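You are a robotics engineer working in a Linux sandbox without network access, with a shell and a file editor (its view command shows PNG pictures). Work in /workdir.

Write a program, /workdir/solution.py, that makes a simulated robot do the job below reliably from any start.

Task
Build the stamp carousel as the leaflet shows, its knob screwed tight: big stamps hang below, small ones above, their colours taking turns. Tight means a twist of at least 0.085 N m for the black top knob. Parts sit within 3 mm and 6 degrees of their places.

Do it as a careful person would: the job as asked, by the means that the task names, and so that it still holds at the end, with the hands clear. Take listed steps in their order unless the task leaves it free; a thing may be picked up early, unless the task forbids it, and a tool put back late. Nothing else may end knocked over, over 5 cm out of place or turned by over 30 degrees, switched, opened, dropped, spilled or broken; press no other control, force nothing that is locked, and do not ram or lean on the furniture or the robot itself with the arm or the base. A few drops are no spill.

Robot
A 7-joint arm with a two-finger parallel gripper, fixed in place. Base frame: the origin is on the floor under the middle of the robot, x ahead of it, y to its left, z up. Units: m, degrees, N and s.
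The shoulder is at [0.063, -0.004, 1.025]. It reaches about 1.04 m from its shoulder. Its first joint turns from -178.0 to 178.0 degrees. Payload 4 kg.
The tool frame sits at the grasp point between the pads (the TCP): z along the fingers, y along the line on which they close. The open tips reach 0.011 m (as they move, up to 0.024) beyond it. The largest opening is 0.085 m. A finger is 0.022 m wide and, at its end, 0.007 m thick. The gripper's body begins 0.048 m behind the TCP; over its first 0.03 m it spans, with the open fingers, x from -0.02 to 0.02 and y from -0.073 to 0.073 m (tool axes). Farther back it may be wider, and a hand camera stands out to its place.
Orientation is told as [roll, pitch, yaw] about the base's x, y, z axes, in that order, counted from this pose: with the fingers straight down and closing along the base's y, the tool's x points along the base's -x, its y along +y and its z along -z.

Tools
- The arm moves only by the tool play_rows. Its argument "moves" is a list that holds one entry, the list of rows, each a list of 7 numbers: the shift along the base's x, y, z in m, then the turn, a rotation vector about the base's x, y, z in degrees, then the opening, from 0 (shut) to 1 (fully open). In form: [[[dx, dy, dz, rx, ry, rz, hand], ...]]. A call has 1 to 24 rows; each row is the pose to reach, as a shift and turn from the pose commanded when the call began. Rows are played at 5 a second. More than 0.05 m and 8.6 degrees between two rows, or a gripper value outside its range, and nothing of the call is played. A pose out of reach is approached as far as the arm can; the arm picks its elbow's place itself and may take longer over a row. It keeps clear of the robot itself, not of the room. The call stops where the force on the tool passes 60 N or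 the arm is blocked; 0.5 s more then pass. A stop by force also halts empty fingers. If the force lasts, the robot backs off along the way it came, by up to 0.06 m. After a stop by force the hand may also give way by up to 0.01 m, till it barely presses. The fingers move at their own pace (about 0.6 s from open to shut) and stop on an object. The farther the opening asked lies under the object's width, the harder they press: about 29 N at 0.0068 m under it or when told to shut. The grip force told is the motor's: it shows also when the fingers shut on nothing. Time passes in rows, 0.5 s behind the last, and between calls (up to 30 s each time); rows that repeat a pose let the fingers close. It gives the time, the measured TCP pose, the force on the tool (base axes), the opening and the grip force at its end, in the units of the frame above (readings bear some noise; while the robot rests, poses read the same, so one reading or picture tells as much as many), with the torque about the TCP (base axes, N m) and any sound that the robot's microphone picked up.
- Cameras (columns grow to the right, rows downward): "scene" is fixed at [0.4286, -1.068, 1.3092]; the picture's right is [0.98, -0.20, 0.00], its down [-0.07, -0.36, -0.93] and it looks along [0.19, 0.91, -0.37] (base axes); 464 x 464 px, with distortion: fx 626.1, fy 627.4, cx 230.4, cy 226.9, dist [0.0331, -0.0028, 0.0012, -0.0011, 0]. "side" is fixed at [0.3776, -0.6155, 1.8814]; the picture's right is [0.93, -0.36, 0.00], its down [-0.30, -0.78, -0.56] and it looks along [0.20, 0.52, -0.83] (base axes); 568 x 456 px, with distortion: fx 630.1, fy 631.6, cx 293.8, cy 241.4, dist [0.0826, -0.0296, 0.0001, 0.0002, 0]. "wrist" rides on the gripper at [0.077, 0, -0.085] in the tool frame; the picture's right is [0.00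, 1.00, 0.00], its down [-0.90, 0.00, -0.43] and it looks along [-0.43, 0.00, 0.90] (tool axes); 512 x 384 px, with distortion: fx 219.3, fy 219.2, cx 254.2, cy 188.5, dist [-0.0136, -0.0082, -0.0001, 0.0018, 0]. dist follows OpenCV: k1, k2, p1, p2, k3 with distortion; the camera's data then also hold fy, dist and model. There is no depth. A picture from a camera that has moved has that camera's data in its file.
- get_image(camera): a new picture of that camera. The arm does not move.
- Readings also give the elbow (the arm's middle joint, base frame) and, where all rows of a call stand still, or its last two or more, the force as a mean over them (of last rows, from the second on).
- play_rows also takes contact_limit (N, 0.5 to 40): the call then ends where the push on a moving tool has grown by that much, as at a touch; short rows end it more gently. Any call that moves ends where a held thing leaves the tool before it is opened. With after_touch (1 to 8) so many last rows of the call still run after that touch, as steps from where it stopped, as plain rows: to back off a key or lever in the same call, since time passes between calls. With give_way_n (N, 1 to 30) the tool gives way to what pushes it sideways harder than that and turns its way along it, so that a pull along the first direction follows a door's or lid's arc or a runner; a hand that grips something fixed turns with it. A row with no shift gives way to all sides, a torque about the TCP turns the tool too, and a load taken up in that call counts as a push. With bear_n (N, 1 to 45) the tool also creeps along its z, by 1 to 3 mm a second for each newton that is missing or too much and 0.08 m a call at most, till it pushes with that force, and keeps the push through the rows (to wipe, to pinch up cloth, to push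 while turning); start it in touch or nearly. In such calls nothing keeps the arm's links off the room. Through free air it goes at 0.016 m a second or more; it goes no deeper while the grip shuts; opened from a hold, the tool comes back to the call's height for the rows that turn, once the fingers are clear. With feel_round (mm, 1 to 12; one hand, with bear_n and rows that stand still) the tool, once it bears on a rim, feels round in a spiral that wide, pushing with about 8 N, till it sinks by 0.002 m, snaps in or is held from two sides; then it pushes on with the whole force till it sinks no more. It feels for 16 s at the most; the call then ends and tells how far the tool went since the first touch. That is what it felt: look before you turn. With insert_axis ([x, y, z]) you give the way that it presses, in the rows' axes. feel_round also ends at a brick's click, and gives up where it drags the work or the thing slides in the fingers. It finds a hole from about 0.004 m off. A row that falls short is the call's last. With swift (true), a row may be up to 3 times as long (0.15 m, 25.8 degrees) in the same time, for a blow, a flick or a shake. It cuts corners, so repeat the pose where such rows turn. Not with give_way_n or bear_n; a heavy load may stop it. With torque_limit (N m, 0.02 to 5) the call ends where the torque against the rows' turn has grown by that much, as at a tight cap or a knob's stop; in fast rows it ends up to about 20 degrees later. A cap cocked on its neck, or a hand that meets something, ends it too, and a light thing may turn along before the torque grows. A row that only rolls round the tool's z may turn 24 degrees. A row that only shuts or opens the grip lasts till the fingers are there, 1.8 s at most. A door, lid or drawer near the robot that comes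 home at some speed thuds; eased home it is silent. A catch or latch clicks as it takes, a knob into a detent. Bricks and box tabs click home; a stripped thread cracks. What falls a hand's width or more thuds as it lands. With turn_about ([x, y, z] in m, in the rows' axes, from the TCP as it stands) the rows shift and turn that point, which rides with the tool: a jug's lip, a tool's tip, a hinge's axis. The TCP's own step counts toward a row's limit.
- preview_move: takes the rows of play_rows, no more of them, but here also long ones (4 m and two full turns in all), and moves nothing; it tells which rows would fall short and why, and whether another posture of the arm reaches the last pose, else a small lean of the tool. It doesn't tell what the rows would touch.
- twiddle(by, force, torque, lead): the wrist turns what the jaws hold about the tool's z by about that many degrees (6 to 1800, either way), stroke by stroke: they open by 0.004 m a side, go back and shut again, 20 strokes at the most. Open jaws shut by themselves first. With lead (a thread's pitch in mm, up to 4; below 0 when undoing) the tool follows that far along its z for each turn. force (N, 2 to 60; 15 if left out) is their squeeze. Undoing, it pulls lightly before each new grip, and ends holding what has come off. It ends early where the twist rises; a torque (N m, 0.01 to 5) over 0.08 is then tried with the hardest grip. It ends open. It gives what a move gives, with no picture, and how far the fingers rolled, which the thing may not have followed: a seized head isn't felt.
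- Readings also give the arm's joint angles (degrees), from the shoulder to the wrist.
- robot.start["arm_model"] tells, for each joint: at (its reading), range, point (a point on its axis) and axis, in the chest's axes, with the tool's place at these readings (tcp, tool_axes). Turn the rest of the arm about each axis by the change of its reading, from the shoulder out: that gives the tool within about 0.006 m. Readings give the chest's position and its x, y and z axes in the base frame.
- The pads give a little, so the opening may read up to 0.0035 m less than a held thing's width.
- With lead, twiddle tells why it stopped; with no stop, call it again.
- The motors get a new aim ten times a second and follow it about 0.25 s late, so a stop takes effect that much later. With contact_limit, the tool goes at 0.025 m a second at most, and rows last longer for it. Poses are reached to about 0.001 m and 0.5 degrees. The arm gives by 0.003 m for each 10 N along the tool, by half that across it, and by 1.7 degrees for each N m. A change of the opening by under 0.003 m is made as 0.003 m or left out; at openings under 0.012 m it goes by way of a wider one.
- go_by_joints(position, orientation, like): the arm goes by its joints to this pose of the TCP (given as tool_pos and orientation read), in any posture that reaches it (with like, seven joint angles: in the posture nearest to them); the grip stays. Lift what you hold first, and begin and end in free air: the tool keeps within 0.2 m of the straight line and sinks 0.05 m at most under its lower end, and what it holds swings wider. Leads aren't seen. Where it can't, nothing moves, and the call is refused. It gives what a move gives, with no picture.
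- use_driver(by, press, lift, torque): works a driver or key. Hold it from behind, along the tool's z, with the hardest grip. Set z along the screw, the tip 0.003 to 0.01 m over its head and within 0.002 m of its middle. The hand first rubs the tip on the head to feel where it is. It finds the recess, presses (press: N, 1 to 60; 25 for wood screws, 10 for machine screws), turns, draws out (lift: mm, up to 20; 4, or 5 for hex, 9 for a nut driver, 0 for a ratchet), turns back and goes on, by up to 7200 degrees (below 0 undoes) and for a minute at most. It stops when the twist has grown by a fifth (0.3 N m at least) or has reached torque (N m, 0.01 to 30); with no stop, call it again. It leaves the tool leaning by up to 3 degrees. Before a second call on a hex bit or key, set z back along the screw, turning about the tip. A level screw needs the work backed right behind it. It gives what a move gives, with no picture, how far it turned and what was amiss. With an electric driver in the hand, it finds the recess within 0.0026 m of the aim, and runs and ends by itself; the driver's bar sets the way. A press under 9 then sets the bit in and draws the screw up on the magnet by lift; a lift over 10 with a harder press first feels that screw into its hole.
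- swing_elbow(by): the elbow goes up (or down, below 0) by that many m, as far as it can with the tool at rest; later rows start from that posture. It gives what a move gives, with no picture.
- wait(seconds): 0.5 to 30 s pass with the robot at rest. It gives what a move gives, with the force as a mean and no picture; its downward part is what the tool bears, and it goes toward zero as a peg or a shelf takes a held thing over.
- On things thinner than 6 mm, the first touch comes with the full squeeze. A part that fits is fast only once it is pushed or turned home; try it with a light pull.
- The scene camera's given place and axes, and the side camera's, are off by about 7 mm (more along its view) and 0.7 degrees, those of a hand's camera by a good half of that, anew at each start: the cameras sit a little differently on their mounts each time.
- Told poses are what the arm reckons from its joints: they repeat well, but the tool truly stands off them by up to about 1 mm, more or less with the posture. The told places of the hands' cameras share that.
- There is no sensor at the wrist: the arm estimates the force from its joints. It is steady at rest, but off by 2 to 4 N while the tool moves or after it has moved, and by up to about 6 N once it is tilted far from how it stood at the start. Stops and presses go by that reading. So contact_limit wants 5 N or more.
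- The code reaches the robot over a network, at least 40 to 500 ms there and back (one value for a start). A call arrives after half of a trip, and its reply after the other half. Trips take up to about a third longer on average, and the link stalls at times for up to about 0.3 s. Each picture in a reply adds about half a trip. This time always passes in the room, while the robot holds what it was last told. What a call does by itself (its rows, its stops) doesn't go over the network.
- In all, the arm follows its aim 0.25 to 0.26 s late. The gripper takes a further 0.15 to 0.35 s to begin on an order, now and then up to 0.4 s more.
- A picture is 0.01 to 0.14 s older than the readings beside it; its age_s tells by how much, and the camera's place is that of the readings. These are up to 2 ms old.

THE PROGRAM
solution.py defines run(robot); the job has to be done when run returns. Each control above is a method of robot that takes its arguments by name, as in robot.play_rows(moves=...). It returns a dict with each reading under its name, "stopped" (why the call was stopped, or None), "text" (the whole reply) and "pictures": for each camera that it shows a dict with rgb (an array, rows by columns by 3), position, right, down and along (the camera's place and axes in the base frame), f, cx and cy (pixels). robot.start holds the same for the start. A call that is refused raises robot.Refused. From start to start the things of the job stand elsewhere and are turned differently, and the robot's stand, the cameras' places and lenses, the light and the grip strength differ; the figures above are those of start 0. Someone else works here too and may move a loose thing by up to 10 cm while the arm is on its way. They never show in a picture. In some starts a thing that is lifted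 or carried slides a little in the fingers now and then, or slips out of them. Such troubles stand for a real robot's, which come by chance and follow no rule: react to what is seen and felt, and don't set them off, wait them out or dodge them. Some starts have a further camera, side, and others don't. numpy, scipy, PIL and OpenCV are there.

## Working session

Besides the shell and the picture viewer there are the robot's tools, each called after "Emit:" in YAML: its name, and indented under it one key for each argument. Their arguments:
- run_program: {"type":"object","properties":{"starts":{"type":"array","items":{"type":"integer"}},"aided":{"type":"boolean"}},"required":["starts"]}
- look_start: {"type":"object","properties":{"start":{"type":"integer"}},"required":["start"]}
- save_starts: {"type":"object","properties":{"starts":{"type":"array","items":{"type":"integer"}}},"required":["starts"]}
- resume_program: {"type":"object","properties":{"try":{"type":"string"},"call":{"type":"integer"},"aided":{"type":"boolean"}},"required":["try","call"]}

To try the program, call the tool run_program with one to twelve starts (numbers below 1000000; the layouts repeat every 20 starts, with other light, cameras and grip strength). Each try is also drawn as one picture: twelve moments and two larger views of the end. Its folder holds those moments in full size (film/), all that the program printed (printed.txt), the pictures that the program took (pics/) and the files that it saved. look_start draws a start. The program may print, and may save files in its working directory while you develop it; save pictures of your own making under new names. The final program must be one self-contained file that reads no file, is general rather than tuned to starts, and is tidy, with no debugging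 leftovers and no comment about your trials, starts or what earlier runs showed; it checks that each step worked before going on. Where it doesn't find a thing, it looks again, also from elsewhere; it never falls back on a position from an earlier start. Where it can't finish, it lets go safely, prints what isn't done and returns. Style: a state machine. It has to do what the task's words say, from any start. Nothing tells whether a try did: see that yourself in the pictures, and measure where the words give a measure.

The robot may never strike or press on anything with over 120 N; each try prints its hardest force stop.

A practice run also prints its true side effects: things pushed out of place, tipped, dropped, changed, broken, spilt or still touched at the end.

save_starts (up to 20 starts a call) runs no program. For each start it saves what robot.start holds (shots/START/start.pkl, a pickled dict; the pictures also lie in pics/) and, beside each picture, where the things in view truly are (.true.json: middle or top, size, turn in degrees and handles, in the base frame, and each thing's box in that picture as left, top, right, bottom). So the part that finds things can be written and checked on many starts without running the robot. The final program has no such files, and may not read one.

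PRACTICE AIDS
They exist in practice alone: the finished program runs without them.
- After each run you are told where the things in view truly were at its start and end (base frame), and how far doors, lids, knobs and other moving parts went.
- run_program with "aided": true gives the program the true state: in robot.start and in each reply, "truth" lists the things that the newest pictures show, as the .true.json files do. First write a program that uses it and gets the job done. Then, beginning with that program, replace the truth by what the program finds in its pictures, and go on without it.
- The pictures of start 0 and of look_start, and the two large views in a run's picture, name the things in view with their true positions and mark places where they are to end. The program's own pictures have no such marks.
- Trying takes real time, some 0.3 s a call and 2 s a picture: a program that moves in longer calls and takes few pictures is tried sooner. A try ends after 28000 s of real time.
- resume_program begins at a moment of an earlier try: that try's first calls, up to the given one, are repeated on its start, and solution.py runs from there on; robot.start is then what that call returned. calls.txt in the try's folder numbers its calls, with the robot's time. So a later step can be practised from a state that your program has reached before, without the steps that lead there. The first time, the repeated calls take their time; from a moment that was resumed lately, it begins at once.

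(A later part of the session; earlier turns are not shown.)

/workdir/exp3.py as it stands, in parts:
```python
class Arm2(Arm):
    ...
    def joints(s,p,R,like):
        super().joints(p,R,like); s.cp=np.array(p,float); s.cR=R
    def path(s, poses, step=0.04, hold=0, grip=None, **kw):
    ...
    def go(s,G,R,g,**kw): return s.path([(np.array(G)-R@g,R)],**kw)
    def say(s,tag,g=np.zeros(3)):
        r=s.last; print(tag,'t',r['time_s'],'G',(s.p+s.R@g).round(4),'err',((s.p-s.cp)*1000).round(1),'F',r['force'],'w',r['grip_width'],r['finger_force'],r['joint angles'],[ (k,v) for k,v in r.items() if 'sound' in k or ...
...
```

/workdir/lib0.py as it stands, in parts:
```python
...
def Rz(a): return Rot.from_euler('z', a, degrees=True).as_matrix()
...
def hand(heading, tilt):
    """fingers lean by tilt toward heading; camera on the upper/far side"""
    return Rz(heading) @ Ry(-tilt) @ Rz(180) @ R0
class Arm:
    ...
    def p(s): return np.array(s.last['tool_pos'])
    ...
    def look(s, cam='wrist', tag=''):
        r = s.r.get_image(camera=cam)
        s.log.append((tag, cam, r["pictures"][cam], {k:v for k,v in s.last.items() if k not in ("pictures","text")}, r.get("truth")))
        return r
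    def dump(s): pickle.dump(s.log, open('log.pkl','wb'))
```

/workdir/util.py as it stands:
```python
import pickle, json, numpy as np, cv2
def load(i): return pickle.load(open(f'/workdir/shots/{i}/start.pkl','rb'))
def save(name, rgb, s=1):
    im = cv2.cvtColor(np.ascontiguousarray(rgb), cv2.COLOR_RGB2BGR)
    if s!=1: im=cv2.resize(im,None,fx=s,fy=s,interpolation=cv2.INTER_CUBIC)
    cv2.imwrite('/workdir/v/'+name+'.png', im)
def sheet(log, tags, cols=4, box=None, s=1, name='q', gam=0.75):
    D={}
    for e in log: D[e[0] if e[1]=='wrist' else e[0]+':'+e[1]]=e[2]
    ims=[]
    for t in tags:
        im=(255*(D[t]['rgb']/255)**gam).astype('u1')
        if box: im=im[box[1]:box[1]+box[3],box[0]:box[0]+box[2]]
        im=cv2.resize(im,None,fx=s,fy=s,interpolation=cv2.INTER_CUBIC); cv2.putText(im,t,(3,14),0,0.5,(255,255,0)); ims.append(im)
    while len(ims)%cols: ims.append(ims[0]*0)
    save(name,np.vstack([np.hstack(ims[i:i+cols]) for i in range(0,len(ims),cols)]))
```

View /workdir/start0/pics/000_side.png

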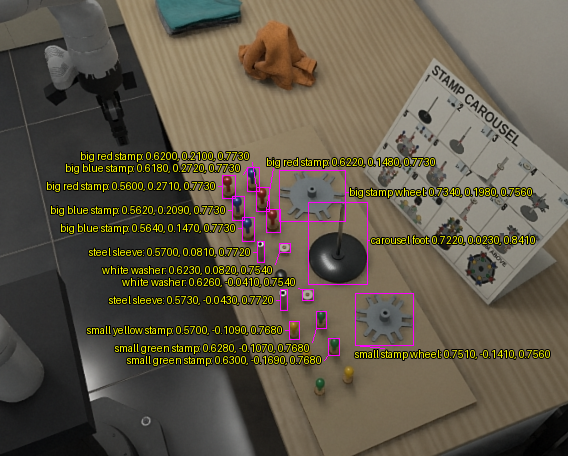

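View /workdir/start0/pics/000_scene.png

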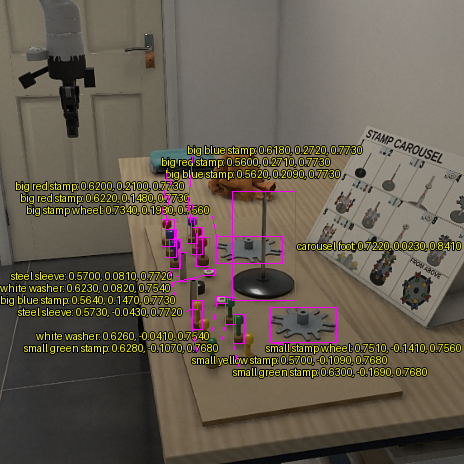

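```bash
cd /workdir; cat > exp7.py <<'EOF'
def run(robot):
    a = Arm2(robot); Z=np.array([0,0,1.]); rod=np.array([0.722,0.0227,0])
    a.path([([a.p[0], a.p[1], 1.08],a.R)])
    a.joints([0.55,0.02,1.05], hand(0,25), [0,10,0,100,0,50,0])
    g=np.array([0,0,0.016])
    def pick(tag,G,R,g,w):
        G=np.array(G); a.go([*G[:2],0.88],R,g,grip=w+0.016); a.go(G+0.03*Z,R,g); a.look(tag=tag+'_pre')
        a.go(G,R,g,step=0.015); a.say(tag+' at',g); a.look(tag=tag+'_at')
        a.go(G,R,g,grip=0,hold=1); a.say(tag+' shut',g); a.look(tag=tag+'_shut')
        a.go(G+0.02*Z,R,g,step=0.01); a.go([*G[:2],0.88],R,g); a.say(tag+' up',g); a.look(tag=tag+'_up')
    R=hand(0,0)
    a.go([0.57,0.02,0.97],R,g); a.go([0.57,0.02,0.97],hand(80,0),g); R=hand(160,0); a.go([0.59,0.02,0.97],R,g); a.say('K turn',g)
    pick('K',[0.5918,0.0196,0.757],R,g,0.024)
    a.go([0.59,0.02,0.97],R,g); a.go([0.62,0.02,0.97],hand(80,0),g); R=hand(0,0); a.go([0.66,0.02,0.97],R,g); a.look(tag='K_near'); a.go(rod+Z*0.96,R,g); a.say('K over',g); a.look(tag='K_over')
    def rep(tag):
        r=a.look('scene',tag); a.look(tag=tag)
        print([ (t['name'],t['centre'],t['yaw'],t['tilt']) for t in r['truth'] if 'foot' in t['name'] or 'knob' in t['name']])
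    a.go(rod+Z*0.955,R,g); a.say('over',g)
    a.go(rod+Z*0.935,R,g,step=0.002,contact_limit=5); a.say('down',g); rep('down')
    for k in range(4):
        a.last=robot.twiddle(by=1080,force=15,torque=0.12,lead=1.0); print(a.last['text'].split('chest axes')[-1]); a.say('tw',g); print({k:v for k,v in a.last.items() if k not in ('truth','text','pictures')}); rep('tw%d'%k)
        if a.last['stopped']: break
    a.cp,a.cR=a.p,a.R
    a.path([(a.cp+Z*0.05,a.cR)],grip=0.05); rep('end')
    a.dump()
EOF
sed -n '1,/^def run/p' exp3.py | sed '$d' > arm2.py; cat lib0.py arm2.py exp7.py > solution.py
```

```text
(no output)
```

Emit:
run_program:
  starts: [0]
  aided: true

```text
start 0: the program ran to its end; ended at 227 s after 37 calls; force stops 0; side effects: none; picture: runs/009_start0/film.png
truly, at the start (base frame, m): carousel foot middle [0.722, 0.023, 0.841], turned -89.0 degrees; steel sleeve middle [0.57, 0.081, 0.772], turned -89.0 degrees; white washer middle [0.623, 0.082, 0.754], turned -89.0 degrees; big stamp wheel middle [0.734, 0.198, 0.756], turned -89.0 degrees; big red stamp middle [0.622, 0.148, 0.773], turned -89.0 degrees; big blue stamp middle [0.564, 0.147, 0.773], turned -89.0 degrees; big red stamp middle [0.62, 0.21, 0.773], turned -89.0 degrees; big blue stamp middle [0.562, 0.209, 0.773], turned -89.0 degrees; big red stamp middle [0.56, 0.271, 0.773], turned -89.0 degrees; big blue stamp middle [0.618, 0.272, 0.773], turned -89.0 degrees; steel sleeve middle [0.573, -0.043, 0.772], turned -89.0 degrees; white washer middle [0.626, -0.041, 0.754], turned -89.0 degrees; small stamp wheel middle [0.751, -0.141, 0.756], turned -89.0 degrees; small green stamp middle [0.628, -0.107, 0.768], turned -89.0 degrees; small yellow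 stamp middle [0.57, -0.109, 0.768], turned -89.0 degrees; small green stamp middle [0.63, -0.169, 0.768], turned -89.0 degrees
truly, at the end (base frame, m): carousel foot middle [0.722, 0.023, 0.841], turned -89.0 degrees; steel sleeve middle [0.57, 0.081, 0.772], turned -89.0 degrees; white washer middle [0.623, 0.083, 0.754], turned -89.0 degrees; big stamp wheel middle [0.734, 0.198, 0.756], turned -89.0 degrees; big red stamp middle [0.622, 0.148, 0.773], turned -89.0 degrees; big blue stamp middle [0.564, 0.147, 0.773], turned -89.0 degrees; big red stamp middle [0.62, 0.21, 0.773], turned -89.0 degrees; big blue stamp middle [0.562, 0.209, 0.773], turned -89.0 degrees; big red stamp middle [0.56, 0.271, 0.773], turned -89.0 degrees; big blue stamp middle [0.618, 0.272, 0.773], turned -89.0 degrees; steel sleeve middle [0.573, -0.043, 0.772], turned -89.0 degrees; white washer middle [0.626, -0.041, 0.754], turned -89.0 degrees; small stamp wheel middle [0.751, -0.141, 0.756], turned -89.0 degrees; small green stamp middle [0.628, -0.107, 0.768], turned -89.0 degrees; small yellow stamp middle [0.57, -0.109, 0.768], turned -89.0 degrees; small green stamp middle [0.63, -0.169, 0.768], turned -89.0 degrees
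 foot', [0.722, 0.023, 0.841], -89.0, 0)]
: [[1.0, 0.0, 0.0], [0.0, 1.0, 0.0], [0.0, 0.0, 1.0]]
fingers rolled: 880.0
strokes: 6
tw t 102.1 G [0.7219 0.0236 0.945 ] err [-0.3  0.5 -2.5] F [-0.9, 0.5, -0.7] w 0.0389 0.0 [8.0, 55.8, 23.9, 34.1, -20.1, 92.2, -155.4] []
{'stopped': None, 'time_s': 102.1, 'tool_pos': [0.7218, 0.0235, 0.961], 'orientation': [0.3, -0.5, 19.5], 'force': [-0.9, 0.5, -0.7], 'mean force': [-0.78, 0.37, -0.71], 'torque': [0.0, -0.17, -0.08], 'grip_width': 0.0389, 'finger_force': 0.0, 'joint angles': [8.0, 55.8, 23.9, 34.1, -20.1, 92.2, -155.4], 'elbow': [0.407, 0.0428, 1.259], 'chest position': [0.0, -0.0001, 1.0249], 'chest axes': [[1.0, 0.0, 0.0], [0.0, 1.0, 0.0], [0.0, 0.0, 1.0]], 'fingers rolled': 880.0, 'strokes': 6}
[('carousel foot', [0.722, 0.023, 0.841], -89.0, 0)]
: [[1.0, 0.0, 0.0], [0.0, 1.0, 0.0], [0.0, 0.0, 1.0]]
fingers rolled: 900.0
strokes: 6
tw t 175.1 G [0.7219 0.0234 0.9424] err [-0.5  0.6 -5.1] F [-1.2, -1.1, -0.7] w 0.0389 0.1 [9.6, 55.0, 26.3, 36.8, -20.8, 89.9, -154.8] []
{'stopped': None, 'time_s': 175.1, 'tool_pos': [0.7216, 0.0236, 0.9584], 'orientation': [-0.9, -0.9, 19.5], 'force': [-1.2, -1.1, -0.7], 'mean force': [-1.23, -1.1, -0.58], 'torque': [0.27, -0.24, 0.02], 'grip_width': 0.0389, 'finger_force': 0.1, 'joint angles': [9.6, 55.0, 26.3, 36.8, -20.8, 89.9, -154.8], 'elbow': [0.4021, 0.052, 1.2638], 'chest position': [0.0, -0.0001, 1.0249], 'chest axes': [[1.0, 0.0, 0.0], [0.0, 1.0, 0.0], [0.0, 0.0, 1.0]], 'fingers rolled': 900.0, 'strokes': 6}
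[('carousel foot', [0.722, 0.023, 0.841], -89.0, 0)]
: [[1.0, 0.0, 0.0], [0.0, 1.0, 0.0], [0.0, 0.0, 1.0]]
fingers rolled: 361.0
strokes: 5
stopped: the twist at the wrist rose to the torque asked for
tw t 224.7 G [0.7216 0.0234 0.9411] err [-0.9  0.4 -6.4] F [-1.9, -2.2, -0.6] w 0.0389 0.2 [1.3, 53.8, -2.0, 37.6, 1.6, 87.1, 4.2] []
{'stopped': 'the twist at the wrist rose to the torque asked for', 'time_s': 224.7, 'tool_pos': [0.7212, 0.0234, 0.9571], 'orientation': [0.1, 1.5, -173.2], 'force': [-1.9, -2.2, -0.6], 'mean force': [-1.91, -2.25, -0.61], 'torque': [0.29, -0.3, -0.04], 'grip_width': 0.0389, 'finger_force': 0.2, 'joint angles': [1.3, 53.8, -2.0, 37.6, 1.6, 87.1, 4.2], 'elbow': [0.3991, 0.003, 1.274], 'chest position': [0.0, -0.0001, 1.0249], 'chest axes': [[1.0, 0.0, 0.0], [0.0, 1.0, 0.0], [0.0, 0.0, 1.0]], 'fingers rolled': 361.0, 'strokes': 5}
[('carousel foot', [0.722, 0.023, 0.841], -89.0, 0)]
[('carousel foot', [0.722, 0.023, 0.841], -89.0, 0)]
```

```bash
cd /workdir; cat runs/009_start0/printed.txt | cut -c1-400 | head -40; python - <<'EOF'
from util import *
L=pickle.load(open('runs/009_start0/log.pkl','rb'))
sheet(L,['K_pre','K_shut','K_up','K_near','K_over','down','tw0','tw2','end'],cols=3)
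EOF
```

```text
K turn t 16.0 G [0.5906 0.0194 0.9699] err [ 0.6 -0.6 -0.1] F [-2.3, 1.5, 1.5] w 0.0853 0.0 [-19.5, 38.7, -41.2, 71.7, 24.9, 78.3, 139.8] []
K at t 20.8 G [0.5914 0.0196 0.7569] err [-0.4  0.  -0.1] F [-1.6, 1.9, -1.6] w 0.0407 0.1 [-16.7, 53.3, -33.3, 86.8, 34.8, 50.7, 131.4] []
K shut t 22.6 G [0.5915 0.0194 0.7573] err [-0.3 -0.2  0.3] F [-1.7, 1.7, -1.4] w 0.0263 28.8 [-16.7, 53.2, -33.4, 86.8, 34.7, 50.7, 131.4] []
K up t 26.3 G [0.5921 0.0194 0.879 ] err [ 0.3 -0.2 -1. ] F [-1.8, 1.2, -1.7] w 0.0256 29.1 [-19.1, 43.9, -38.8, 80.2, 28.5, 65.9, 136.4] []
K over t 35.8 G [0.7226 0.0226 0.9609] err [ 0.6 -0.1  0.9] F [-3.0, 0.3, -0.8] w 0.0256 28.7 [1.4, 56.4, -1.6, 28.5, 1.2, 95.2, -2.1] []
over t 37.0 G [0.7218 0.0223 0.9548] err [-0.1 -0.4 -0.2] F [-3.5, -0.4, 0.3] w 0.0256 29.2 [1.4, 56.3, -1.7, 29.8, 1.3, 94.1, -2.1] []
   STOP stopped in row 7: the force on the tool changed by as much as was asked; the commanded pose now lies on the row's line, as far along as the tool got [0.0001 0.0003 0.0125]
down t 39.1 G [0.7221 0.023  0.9475] err [0. 0. 0.] F [-2.6, -0.4, 1.4] w 0.0256 28.2 [1.4, 56.1, -1.7, 31.6, 1.3, 92.4, -2.2] []
[('carousel foot', [0.722, 0.023, 0.841], -89.0, 0)]
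: [[1.0, 0.0, 0.0], [0.0, 1.0, 0.0], [0.0, 0.0, 1.0]]
fingers rolled: 880.0
strokes: 6
tw t 102.1 G [0.7219 0.0236 0.945 ] err [-0.3  0.5 -2.5] F [-0.9, 0.5, -0.7] w 0.0389 0.0 [8.0, 55.8, 23.9, 34.1, -20.1, 92.2, -155.4] []
{'stopped': None, 'time_s': 102.1, 'tool_pos': [0.7218, 0.0235, 0.961], 'orientation': [0.3, -0.5, 19.5], 'force': [-0.9, 0.5, -0.7], 'mean force': [-0.78, 0.37, -0.71], 'torque': [0.0, -0.17, -0.08], 'grip_width': 0.0389, 'finger_force': 0.0, 'joint angles': [8.0, 55.8, 23.9, 34.1, -20.1, 92.2, -155.4], 'elbow': [0.407, 0.0428, 1.259], 'chest position': [0.0, -0.0001, 1.0249], 'chest axes': [[1.0
[('carousel foot', [0.722, 0.023, 0.841], -89.0, 0)]
: [[1.0, 0.0, 0.0], [0.0, 1.0, 0.0], [0.0, 0.0, 1.0]]
fingers rolled: 900.0
strokes: 6
tw t 175.1 G [0.7219 0.0234 0.9424] err [-0.5  0.6 -5.1] F [-1.2, -1.1, -0.7] w 0.0389 0.1 [9.6, 55.0, 26.3, 36.8, -20.8, 89.9, -154.8] []
{'stopped': None, 'time_s': 175.1, 'tool_pos': [0.7216, 0.0236, 0.9584], 'orientation': [-0.9, -0.9, 19.5], 'force': [-1.2, -1.1, -0.7], 'mean force': [-1.23, -1.1, -0.58], 'torque': [0.27, -0.24, 0.02], 'grip_width': 0.0389, 'finger_force': 0.1, 'joint angles': [9.6, 55.0, 26.3, 36.8, -20.8, 89.9, -154.8], 'elbow': [0.4021, 0.052, 1.2638], 'chest position': [0.0, -0.0001, 1.0249], 'chest axes': [
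[('carousel foot', [0.722, 0.023, 0.841], -89.0, 0)]
: [[1.0, 0.0, 0.0], [0.0, 1.0, 0.0], [0.0, 0.0, 1.0]]
fingers rolled: 361.0
strokes: 5
stopped: the twist at the wrist rose to the torque asked for
tw t 224.7 G [0.7216 0.0234 0.9411] err [-0.9  0.4 -6.4] F [-1.9, -2.2, -0.6] w 0.0389 0.2 [1.3, 53.8, -2.0, 37.6, 1.6, 87.1, 4.2] []
{'stopped': 'the twist at the wrist rose to the torque asked for', 'time_s': 224.7, 'tool_pos': [0.7212, 0.0234, 0.9571], 'orientation': [0.1, 1.5, -173.2], 'force': [-1.9, -2.2, -0.6], 'mean force': [-1.91, -2.25, -0.61], 'torque': [0.29, -0.3, -0.04], 'grip_width': 0.0389, 'finger_force': 0.2, 'joint angles': [1.3, 53.8, -2.0, 37.6, 1.6, 87.1, 4.2], 'elbow': [0.3991, 0.003, 1.274], 'chest positi
[('carousel foot', [0.722, 0.023, 0.841], -89.0, 0)]
[('carousel foot', [0.722, 0.023, 0.841], -89.0, 0)]
```

View /workdir/v/q.png

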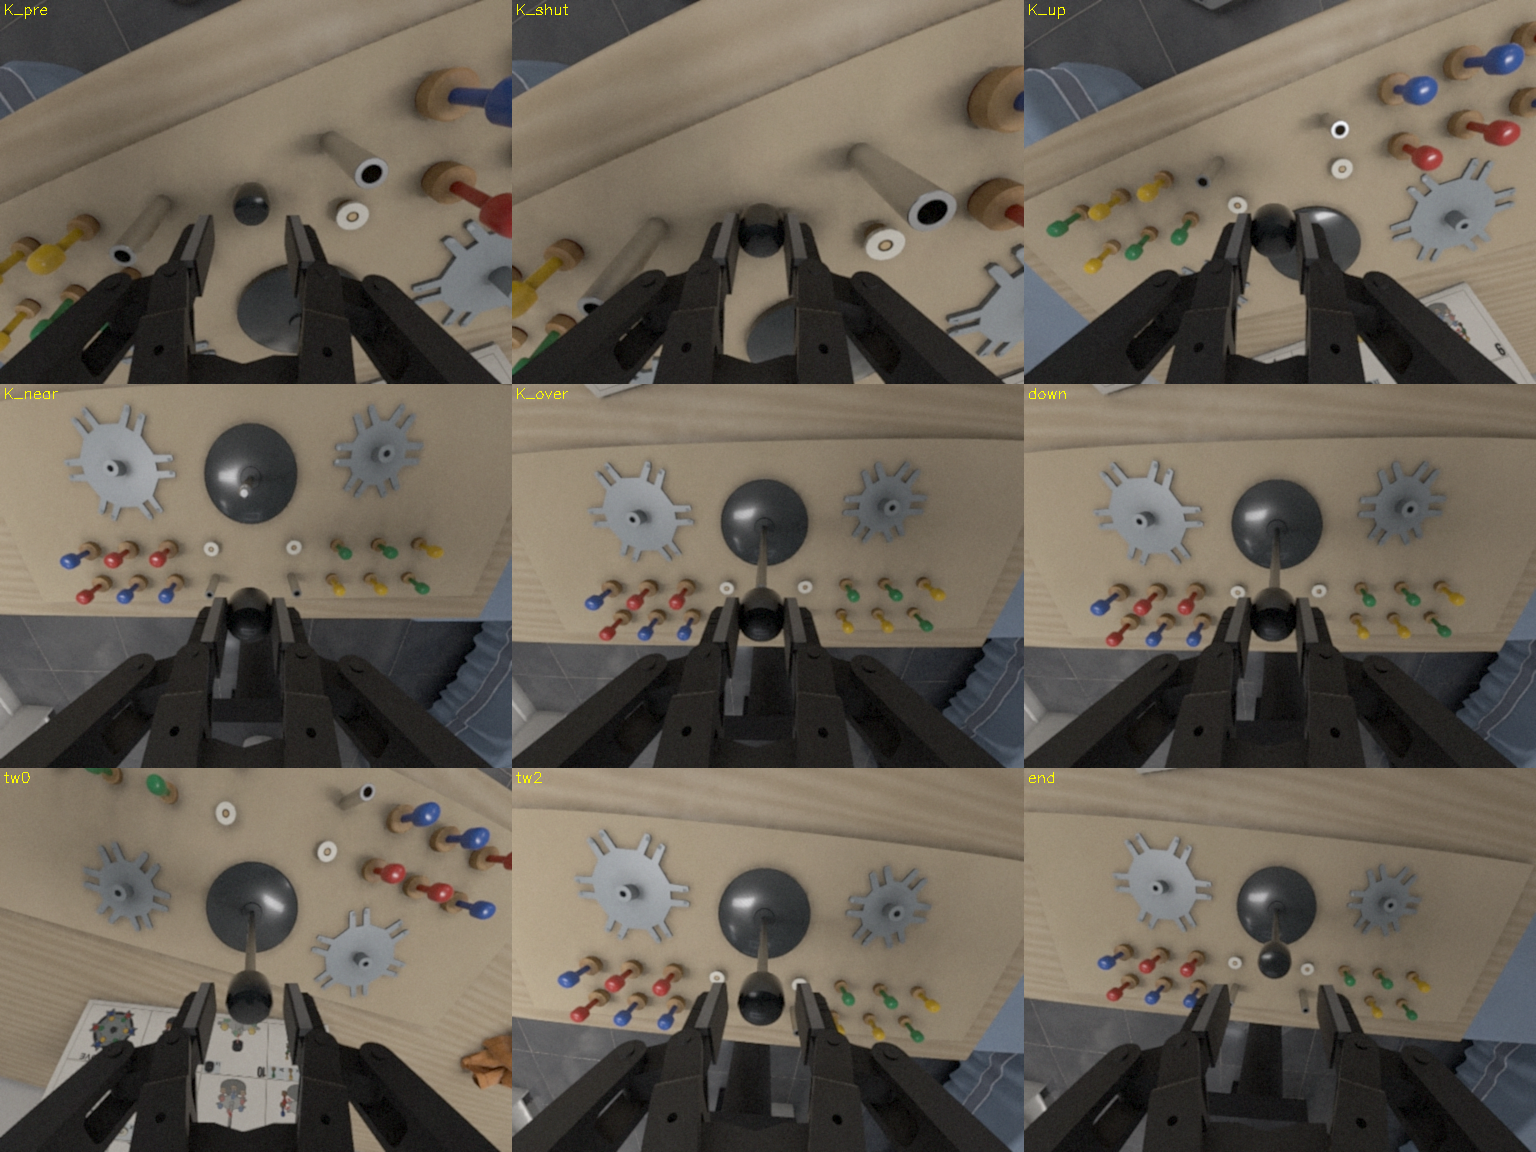

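View /workdir/runs/009_start0/film.png

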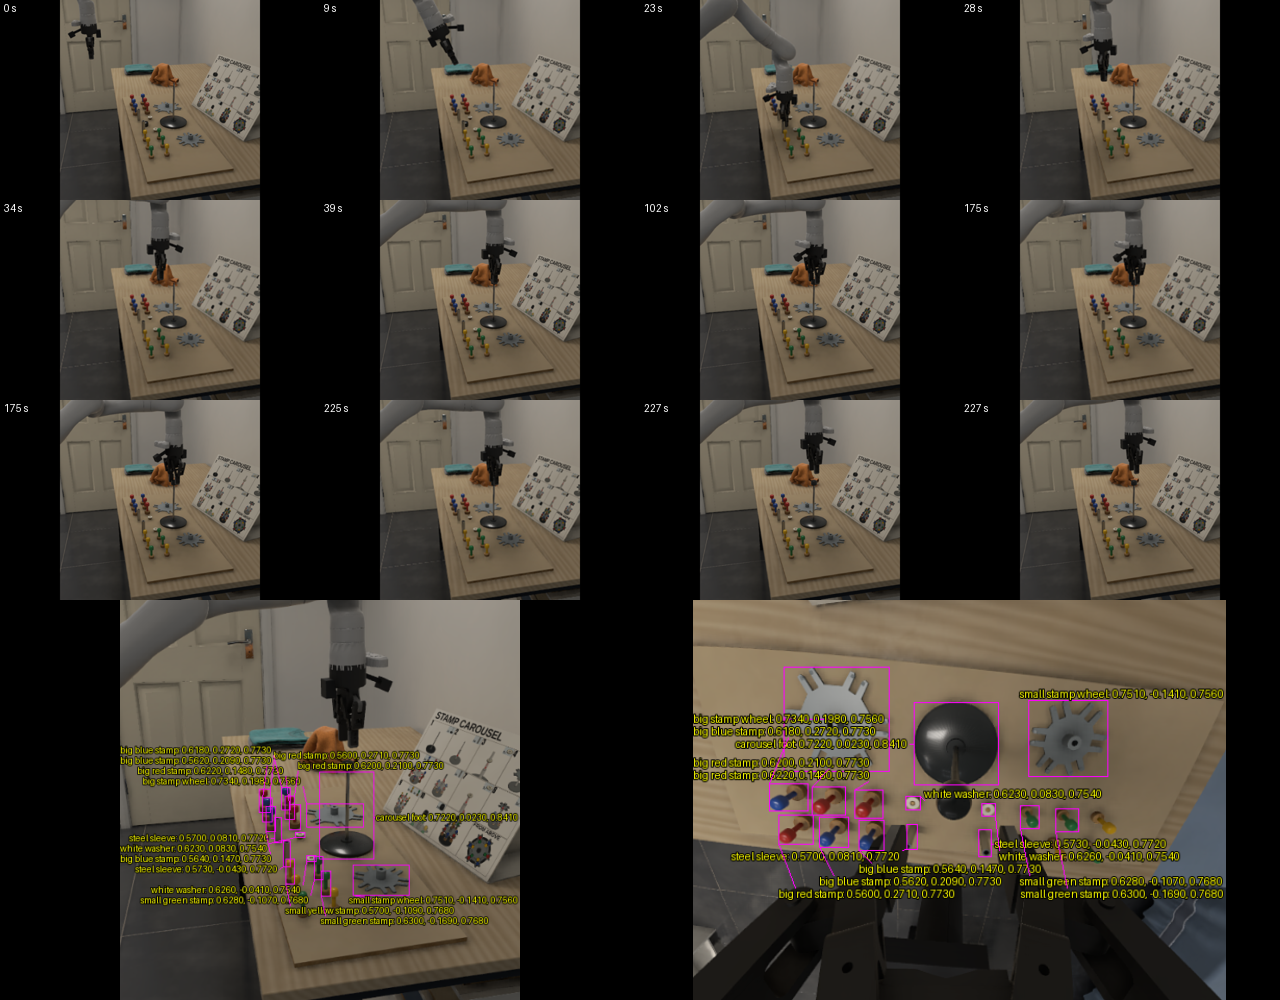

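```bash
cd /workdir; tail -12 runs/009_start0/calls.txt | cut -c1-200
cat > exp8.py <<'EOF'
def run(robot):
    a = Arm2(robot); Z=np.array([0,0,1.]); g=np.array([0,0,0.016]); a.grip=0.039/0.085
    def rep(tag):
        r=a.look('scene',tag)
        print([ (t['name'],t['centre'],t['yaw'],t['tilt']) for t in r['truth'] if 'foot' in t['name'] or 'knob' in t['name']])
    def show(tag):
        r=a.last; print(tag,r['orientation'],r['joint angles'][6],'T',r['torque'],'w',r['grip_width'],r['stopped'],{k:v for k,v in r.items() if k in('fingers rolled','strokes') or 'sound' in k or 'hear' in k})
    show('start')
    a.path([(a.cp,a.cR)],grip=0,hold=2); show('shut')
    R=a.cR
    for k in range(1,13):
        a.path([(a.cp,Rz(-1.0*k)@R)],hold=2); show('turn %d'%k)
        if k%2==0: rep('t')
    a.path([(a.cp,a.cR)],grip=0.04); show('open')
    for tq in (0.15,0.2,0.3,0.5):
        a.last=robot.twiddle(by=90,force=15,torque=tq,lead=1.0); show('tw %.2f'%tq); print(a.last['text'].split('chest axes')[-1]); rep('tw')
EOF
cat lib0.py arm2.py exp8.py > solution.py
```

```text
26 102.1 s twiddle
27 102.4 s get_image
28 102.7 s get_image
29 175.1 s twiddle
30 175.4 s get_image
31 175.7 s get_image
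32 224.7 s twiddle
33 224.9 s get_image
34 225.2 s get_image
35 226.8 s play_rows
36 227.0 s get_image
37 227.3 s get_image
```

Emit:
resume_program:
  try: "009_start0"
  call: 32
  aided: true

```text
start 0: the program ran to its end; ended at 296 s after 28 calls; force stops 0; side effects: none; picture: runs/010_start0/film.png
truly, at the start (base frame, m): carousel foot middle [0.722, 0.023, 0.841], turned -89.0 degrees; steel sleeve middle [0.57, 0.081, 0.772], turned -89.0 degrees; white washer middle [0.623, 0.082, 0.754], turned -89.0 degrees; big stamp wheel middle [0.734, 0.198, 0.756], turned -89.0 degrees; big red stamp middle [0.622, 0.148, 0.773], turned -89.0 degrees; big blue stamp middle [0.564, 0.147, 0.773], turned -89.0 degrees; big red stamp middle [0.62, 0.21, 0.773], turned -89.0 degrees; big blue stamp middle [0.562, 0.209, 0.773], turned -89.0 degrees; big red stamp middle [0.56, 0.271, 0.773], turned -89.0 degrees; big blue stamp middle [0.618, 0.272, 0.773], turned -89.0 degrees; steel sleeve middle [0.573, -0.043, 0.772], turned -89.0 degrees; white washer middle [0.626, -0.041, 0.754], turned -89.0 degrees; small stamp wheel middle [0.751, -0.141, 0.756], turned -89.0 degrees; small green stamp middle [0.628, -0.107, 0.768], turned -89.0 degrees; small yellow stamp middle [0.57, -0.109, 0.768], turned -89.0 degrees; small green stamp middle [0.63, -0.169, 0.768], turned -89.0 degrees
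truly, at the end (base frame, m): carousel foot middle [0.719, 0.024, 0.841], turned 83.0 degrees; steel sleeve middle [0.57, 0.081, 0.772], turned -89.0 degrees; white washer middle [0.623, 0.083, 0.754], turned -89.0 degrees; big stamp wheel middle [0.734, 0.198, 0.756], turned -89.0 degrees; big red stamp middle [0.622, 0.149, 0.773], turned -89.0 degrees; big blue stamp middle [0.564, 0.147, 0.773], turned -89.0 degrees; big red stamp middle [0.62, 0.21, 0.773], turned -89.0 degrees; big blue stamp middle [0.562, 0.209, 0.773], turned -89.0 degrees; big red stamp middle [0.56, 0.271, 0.773], turned -89.0 degrees; big blue stamp middle [0.618, 0.272, 0.773], turned -89.0 degrees; steel sleeve middle [0.573, -0.043, 0.772], turned -89.0 degrees; white washer middle [0.626, -0.041, 0.754], turned -89.0 degrees; small stamp wheel middle [0.751, -0.141, 0.756], turned -89.0 degrees; small green stamp middle [0.628, -0.107, 0.768], turned -89.0 degrees; small yellow stamp middle [0.57, -0.109, 0.768], turned -89.0 degrees; small green stamp middle [0.63, -0.169, 0.768], turned -89.0 degrees
rokes': 5}
shut [0.1, 1.5, -173.2] 4.2 T [0.3, -0.3, -0.05] w 0.0256 None {}
turn 1 [0.1, 1.5, -173.7] 3.8 T [0.35, -0.33, 0.04] w 0.0256 None {}
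turn 2 [0.0, 1.5, -174.7] 2.9 T [0.3, -0.32, -0.01] w 0.0256 None {}
[('carousel foot', [0.722, 0.023, 0.841], -89.0, 0)]
turn 3 [-0.1, 1.5, -176.1] 1.6 T [0.06, -0.25, 0.13] w 0.0256 None {}
turn 4 [-0.1, 1.5, -176.9] 0.8 T [0.13, -0.29, 0.2] w 0.0256 None {}
[('carousel foot', [0.722, 0.023, 0.841], -89.0, 0)]
turn 5 [-0.1, 1.5, -177.7] 0.1 T [0.24, -0.14, 0.18] w 0.0256 None {}
turn 6 [-0.1, 1.5, -179.0] -1.2 T [0.12, -0.14, 0.25] w 0.0256 None {}
[('carousel foot', [0.722, 0.023, 0.841], -89.0, 0)]
turn 7 [-0.1, 1.5, -179.8] -2.0 T [-0.02, -0.19, 0.18] w 0.0256 None {}
turn 8 [-0.1, 1.5, 179.3] -2.9 T [0.17, -0.15, 0.13] w 0.0256 None {}
[('carousel foot', [0.722, 0.023, 0.841], -89.0, 0)]
turn 9 [-0.1, 1.5, 178.3] -3.7 T [0.03, -0.15, 0.38] w 0.0256 None {}
turn 10 [-0.1, 1.5, 177.4] -4.7 T [0.14, -0.26, 0.35] w 0.0256 None {}
[('carousel foot', [0.722, 0.023, 0.841], -89.0, 0)]
turn 11 [-0.1, 1.6, 176.4] -5.6 T [0.05, -0.33, 0.4] w 0.0256 None {}
turn 12 [0.0, 1.6, 175.3] -6.7 T [0.01, -0.39, 0.29] w 0.0259 None {}
[('carousel foot', [0.722, 0.023, 0.841], -90.0, 0)]
open [-0.1, 1.6, 174.8] -7.1 T [0.01, -0.44, 0.01] w 0.04 None {}
tw 0.15 [0.1, 1.5, 170.4] -11.4 T [0.06, 0.1, 0.02] w 0.0389 the twist at the wrist rose to the torque asked for {'fingers rolled': 1.0, 'strokes': 2}
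: [[1.0, 0.0, 0.0], [0.0, 1.0, 0.0], [0.0, 0.0, 1.0]]
fingers rolled: 1.0
strokes: 2
stopped: the twist at the wrist rose to the torque asked for
[('carousel foot', [0.722, 0.023, 0.841], -98.0, 0)]
tw 0.20 [0.0, 1.4, 161.8] -19.5 T [0.1, -0.08, -0.04] w 0.0389 the twist at the wrist rose to the torque asked for {'fingers rolled': 2.0, 'strokes': 2}
: [[1.0, 0.0, 0.0], [0.0, 1.0, 0.0], [0.0, 0.0, 1.0]]
fingers rolled: 2.0
strokes: 2
stopped: the twist at the wrist rose to the torque asked for
[('carousel foot', [0.721, 0.023, 0.841], -106.0, 0)]
tw 0.30 [-1.3, 0.2, 72.0] -104.5 T [-0.12, -0.43, 0.05] w 0.0392 None {'fingers rolled': 90.0, 'strokes': 2}
: [[1.0, 0.0, 0.0], [0.0, 1.0, 0.0], [0.0, 0.0, 1.0]]
fingers rolled: 90.0
strokes: 2
[('carousel foot', [0.72, 0.023, 0.841], 169.0, 0)]
tw 0.50 [-1.4, -0.4, 42.5] -132.7 T [-0.03, -0.17, 0.01] w 0.0392 None {'fingers rolled': 90.0, 'strokes': 2}
: [[1.0, 0.0, 0.0], [0.0, 1.0, 0.0], [0.0, 0.0, 1.0]]
fingers rolled: 90.0
strokes: 2
[('carousel foot', [0.719, 0.024, 0.841], 83.0, 0)]
```

```bash
cd /workdir
df -h /workdir | tail -1; du -sh runs/*; ls runs/009_start0 runs/009_start0/pics | head -30; cat runs/009_start0/pics/$(ls runs/009_start0/pics | grep json | head -1); cat exp2.py | head -40
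python - <<'EOF'
from util import *
for i in (0,1,7,13):
    s=load(i); print(s['chest position'],s['tool_pos'],s['joint angles'],s['arm_model']['joints'][1]['point'] if 'joints' in s['arm_model'] else s['arm_model'])
print(load(0)['arm_model'])
EOF
```

```text
/dev/vda        252G  1.7G   80G   3% /
1000K	runs/002_start9
28M	runs/003_start0
28M	runs/004_start0
31M	runs/005_start0
44M	runs/006_start0
75M	runs/007_start0
13M	runs/008_start0
18M	runs/009_start0
5.7M	runs/010_start0
runs/009_start0:
calls.txt
film
film.png
log.pkl
pics
printed.txt
solution.py

runs/009_start0/pics:
000_scene.json
000_scene.png
000_side.json
000_side.png
000_wrist.json
000_wrist.png
010_wrist.json
010_wrist.png
012_wrist.json
012_wrist.png
015_wrist.json
015_wrist.png
018_wrist.json
018_wrist.png
024_wrist.json
024_wrist.png
026_wrist.json
026_wrist.png
029_scene.json
029_scene.png
{"position": [0.4286, -1.068, 1.3092], "right": [0.9796, -0.2011, 0.0], "down": [-0.0736, -0.3586, -0.9306], "along": [0.1871, 0.9116, -0.3661], "f": 626.1, "cx": 230.4, "cy": 226.9, "fy": 627.4, "dist": [0.0331, -0.0028, 0.0012, -0.0011, 0], "model": "radial", "age_s": 0.047}def run(robot):
    a = Arm(robot)
    r=a.move([a.p[0], a.p[1], 1.08])
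    r=a.joints([0.55,0.02,1.05], hand(0,25), [0,10,0,100,0,50,0])
    a.look(tag='home')
    def at(p,R,tag,cams=('wrist',),grip=None):
        r=a.move(p,R,hold=2,grip=grip)
        print(tag, np.round(a.p-p,4), np.round(Rot.from_matrix(R@a.R.T).as_rotvec(degrees=True),2), r['joint angles'], r['force'], r['grip_width'], r['time_s'])
        for c in cams: a.look(c,tag)
    at([0.58,0.02,0.92],hand(0,25),'c0')
    at([0.58,0.16,0.88],hand(0,25),'c1')
    at([0.60,0.20,0.86],hand(-70,35),'c2')
    at([0.60,0.10,0.86],hand(-90,55),'c3')
    at([0.60,0.03,0.85],hand(-60,10),'c4')
    at([0.60,0.02,0.85],hand(0,0),'c5')
    at([0.60,-0.02,0.85],hand(70,15),'c6')
    at([0.60,-0.06,0.85],hand(90,55),'c7')
    at([0.58,-0.16,0.85],hand(40,35),'c8')
    at([0.58,-0.16,0.83],hand(0,30),'c9')
    at([0.60,-0.32,0.86],hand(40,50),'x',())
    at([0.60,-0.30,0.80],hand(80,72),'smallside')
    at([0.60,-0.30,0.88],hand(40,50),'x',())
    at([0.60,-0.32,0.86],hand(0,30),'g85')
    for g in (0.7,0.5,0.35,0.25,0.16,0.0):
        a.move(a.p,grip=g); at([0.60,-0.32,0.86],hand(0,30),'g%.2f'%g)
    a.move(a.p,grip=1)
    at([0.60,0.0,0.86],hand(0,45),'x',())
    at([0.60,0.02,0.80],hand(0,45),'knob')
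    at([0.60,0.02,0.87],hand(0,45),'x',())
    at([0.60,0.36,0.87],hand(-30,45),'x',())
    at([0.59,0.34,0.805],hand(-80,72),'bigside')
    at([0.60,0.36,0.87],hand(-30,45),'x',())
    at([0.73,0.2,0.86],hand(0,25),'x',())
    at([0.715,0.198,0.795],hand(0,25),'bigwheel')
    at([0.715,0.198,0.86],hand(0,25),'x',())
    at([0.64,0.02,0.90],hand(0,45),'x',())
    at([0.70,0.023,0.895],hand(0,60),'rodA')
    at([0.70,0.023,0.875],hand(0,80),'rodB')
    at([0.70,0.023,0.95],hand(0,42),'rodC')
    at([0.722,0.023,0.92],hand(0,42),'rodD')
[0.0, -0.0001, 1.0249] [0.3735, 0.2925, 1.0187] [36.8, 18.3, -8.2, 89.8, 2.7, 72.1, 134.6] {'at': [36.85, 18.32, -8.18, 89.8, 2.68, 72.07, 134.62], 'range': [[-175.0, 175.0], [-126.0, 126.0], [-175.0, 175.0], [2.0, 145.0], [-175.0, 175.0], [-117.0, 117.0], [-175.0, 175.0]], 'point': [[0.06, 0.0, -0.1284], [0.0632, -0.0043, 0.0], [0.12, 0.0302, 0.1997], [0.1684, 0.0744, 0.3997], [0.3031, 0.2203, 0.3359], [0.3736, 0.2922, 0.3033], [0.3735, 0.2924, 0.1358]], 'axis': [[0.0, 0.0, 1.0], [-0.5997, 0.8003, 0.0], [-0.2515, -0.1884, -0.9493], [-0.7016, 0.7112, 0.0447], [-0.6676, -0.678, 0.3077], [-0.7125, 0.7017, 0.0002], [0.0001, -0.0002, 1.0]], 'slides': [False, False, False, False, False, False, False], 'tcp': [0.3735, 0.2924, -0.0062], 'tool_axes': [[-1.0, -0.001, 0.0001], [-0.001, 1.0, 0.0002], [-0.0001, 0.0002, -1.0]]}
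[-0.0001, -0.0002, 1.0249] [0.4518, 0.0849, 1.0969] [-32.8, 24.6, -69.1, 81.9, 22.9, 88.9, 145.1] {'at': [-32.82, 24.6, -69.13, 81.94, 22.9, 88.87, 145.07], 'range': [[-175.0, 175.0], [-126.0, 126.0], [-175.0, 175.0], [2.0, 145.0], [-175.0, 175.0], [-117.0, 117.0], [-175.0, 175.0]], 'point': [[0.06, 0.0, -0.1284], [0.0571, -0.0045, 0.0], [0.1272, -0.0573, 0.1913], [0.1975, -0.0999, 0.3851], [0.3651, 0.0241, 0.3835], [0.4518, 0.0849, 0.3815], [0.4518, 0.085, 0.214]], 'axis': [[0.0, 0.0, 1.0], [0.542, 0.8404, 0.0], [-0.3498, 0.2256, -0.9093], [-0.5209, 0.7599, 0.3889], [-0.82, -0.572, 0.0193], [-0.5721, 0.8202, -0.0002], [-0.0004, -0.0001, 1.0]], 'slides': [False, False, False, False, False, False, False], 'tcp': [0.4519, 0.085, 0.072], 'tool_axes': [[-1.0, 0.0005, -0.0004], [0.0005, 1.0, 0.0001], [0.0004, 0.0001, -1.0]]}
[0.0, 0.0002, 1.0248] [0.4267, -0.2312, 1.0637] [-8.1, 18.4, 34.4, 83.7, -10.4, 81.2, -137.3] {'at': [-8.07, 18.4, 34.38, 83.66, -10.4, 81.15, -137.34], 'range': [[-175.0, 175.0], [-126.0, 126.0], [-175.0, 175.0], [2.0, 145.0], [-175.0, 175.0], [-117.0, 117.0], [-175.0, 175.0]], 'point': [[0.06, 0.0, -0.1284], [0.0592, -0.0053, 0.0], [0.1241, -0.021, 0.1996], [0.194, -0.0255, 0.3981], [0.3495, -0.1604, 0.3648], [0.4265, -0.2313, 0.3485], [0.4266, -0.2311, 0.1811]], 'axis': [[0.0, 0.0, 1.0], [0.1404, 0.9901, 0.0], [-0.3125, 0.0443, -0.9489], [0.6464, 0.7419, -0.1783], [-0.7263, 0.6699, 0.1542], [0.678, 0.7351, 0.0001], [0.0003, -0.0003, 1.0]], 'slides': [False, False, False, False, False, False, False], 'tcp': [0.4266, -0.231, 0.039], 'tool_axes': [[-1.0, 0.0004, 0.0003], [0.0004, 1.0, 0.0003], [-0.0003, 0.0003, -1.0]]}
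[0.0001, -0.0, 1.025] [0.4668, -0.2783, 1.0282] [-17.0, 27.2, 28.6, 76.6, -12.9, 79.2, -134.7] {'at': [-17.03, 27.24, 28.6, 76.64, -12.89, 79.24, -134.69], 'range': [[-175.0, 175.0], [-126.0, 126.0], [-175.0, 175.0], [2.0, 145.0], [-175.0, 175.0], [-117.0, 117.0], [-175.0, 175.0]], 'point': [[0.06, 0.0, -0.1284], [0.0584, -0.0051, 0.0], [0.1486, -0.0394, 0.1871], [0.2449, -0.0631, 0.3727], [0.3932, -0.2042, 0.3326], [0.4665, -0.2781, 0.313], [0.4668, -0.2781, 0.1455]], 'axis': [[0.0, 0.0, 1.0], [0.2929, 0.9561, 0.0], [-0.4376, 0.1341, -0.8891], [0.6641, 0.7148, -0.2191], [-0.6909, 0.6987, 0.1855], [0.7111, 0.7031, 0.0001], [-0.0009, 0.0008, 1.0]], 'slides': [False, False, False, False, False, False, False], 'tcp': [0.4669, -0.2782, 0.0035], 'tool_axes': [[-1.0, 0.0003, -0.0009], [0.0003, 1.0, -0.0008], [0.0009, -0.0008, -1.0]]}
{'at': [36.85, 18.32, -8.18, 89.8, 2.68, 72.07, 134.62], 'range': [[-175.0, 175.0], [-126.0, 126.0], [-175.0, 175.0], [2.0, 145.0], [-175.0, 175.0], [-117.0, 117.0], [-175.0, 175.0]], 'point': [[0.06, 0.0, -0.1284], [0.0632, -0.0043, 0.0], [0.12, 0.0302, 0.1997], [0.1684, 0.0744, 0.3997], [0.3031, 0.2203, 0.3359], [0.3736, 0.2922, 0.3033], [0.3735, 0.2924, 0.1358]], 'axis': [[0.0, 0.0, 1.0], [-0.5997, 0.8003, 0.0], [-0.2515, -0.1884, -0.9493], [-0.7016, 0.7112, 0.0447], [-0.6676, -0.678, 0.3077], [-0.7125, 0.7017, 0.0002], [0.0001, -0.0002, 1.0]], 'slides': [False, False, False, False, False, False, False], 'tcp': [0.3735, 0.2924, -0.0062], 'tool_axes': [[-1.0, -0.001, 0.0001], [-0.001, 1.0, 0.0002], [-0.0001, 0.0002, -1.0]]}
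```

```bash
cd /workdir; python - <<'EOF'
from util import *
ims=[cv2.resize(load(i)['pictures']['wrist']['rgb'],None,fx=0.6,fy=0.6,interpolation=cv2.INTER_AREA) for i in range(20)]
save('q',np.vstack([np.hstack(ims[i:i+5]) for i in range(0,20,5)]))
EOF
```

```text
(no output)
```

View /workdir/v/q.png

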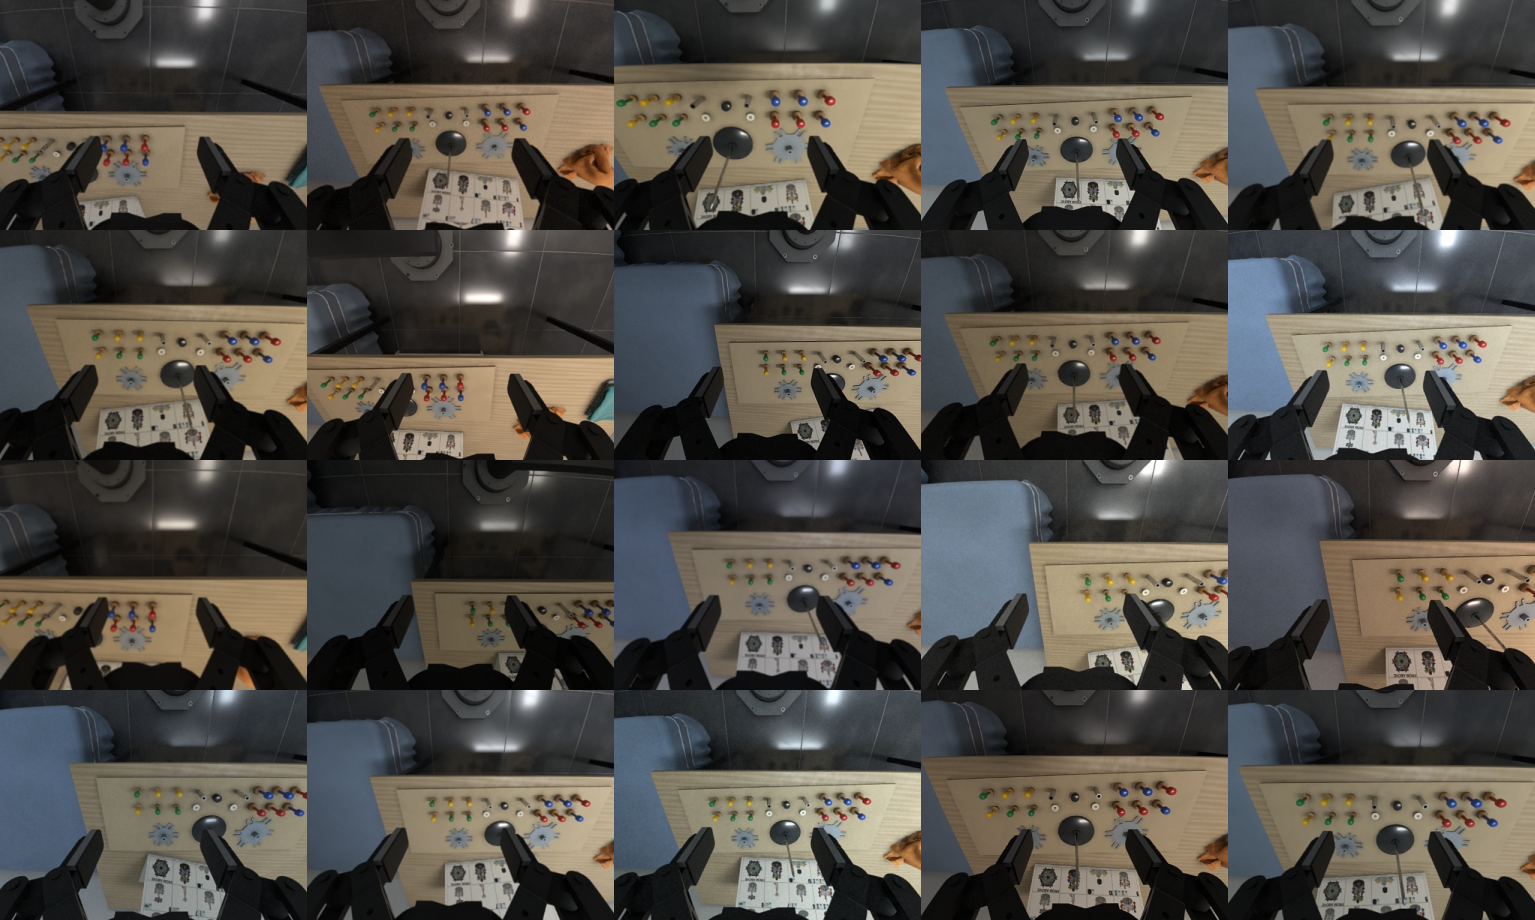

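```bash
cd /workdir; cat > exp9.py <<'EOF'
def run(robot):
    a = Arm2(robot); F=np.array([0.72,0.035,0])
    a.path([([a.p[0], a.p[1], max(1.08,a.p[2])],a.R)])
    a.joints([0.55,0.02,1.05], hand(0,25), [0,10,0,100,0,50,0]); a.say('home'); a.look(tag='home')
    for tag,p,h,t in [('a',(-.13,0,.93),0,25),('b',(-.10,.17,.88),-60,40),('c',(-.13,.07,.88),-45,0),('d',(-.12,0,.87),0,55),('e',(-.13,-.07,.88),45,0),('f',(-.10,-.17,.88),60,40),
                      ('g',(-.13,-.17,.87),0,25),('h',(-.13,.18,.87),0,25)]:
        a.path([(F+p,hand(h,t))]); a.say(tag); a.look(tag=tag)
    for w in (0.05,0.036,0.02):
        a.path([(F+(-.05,-.3,.87),hand(0,25))],grip=w); a.path([(a.cp,a.cR)]); a.look(tag='w%d'%round(w*1000))
    a.dump()
EOF
cat lib0.py arm2.py exp9.py > solution.py
```

```text
(no output)
```

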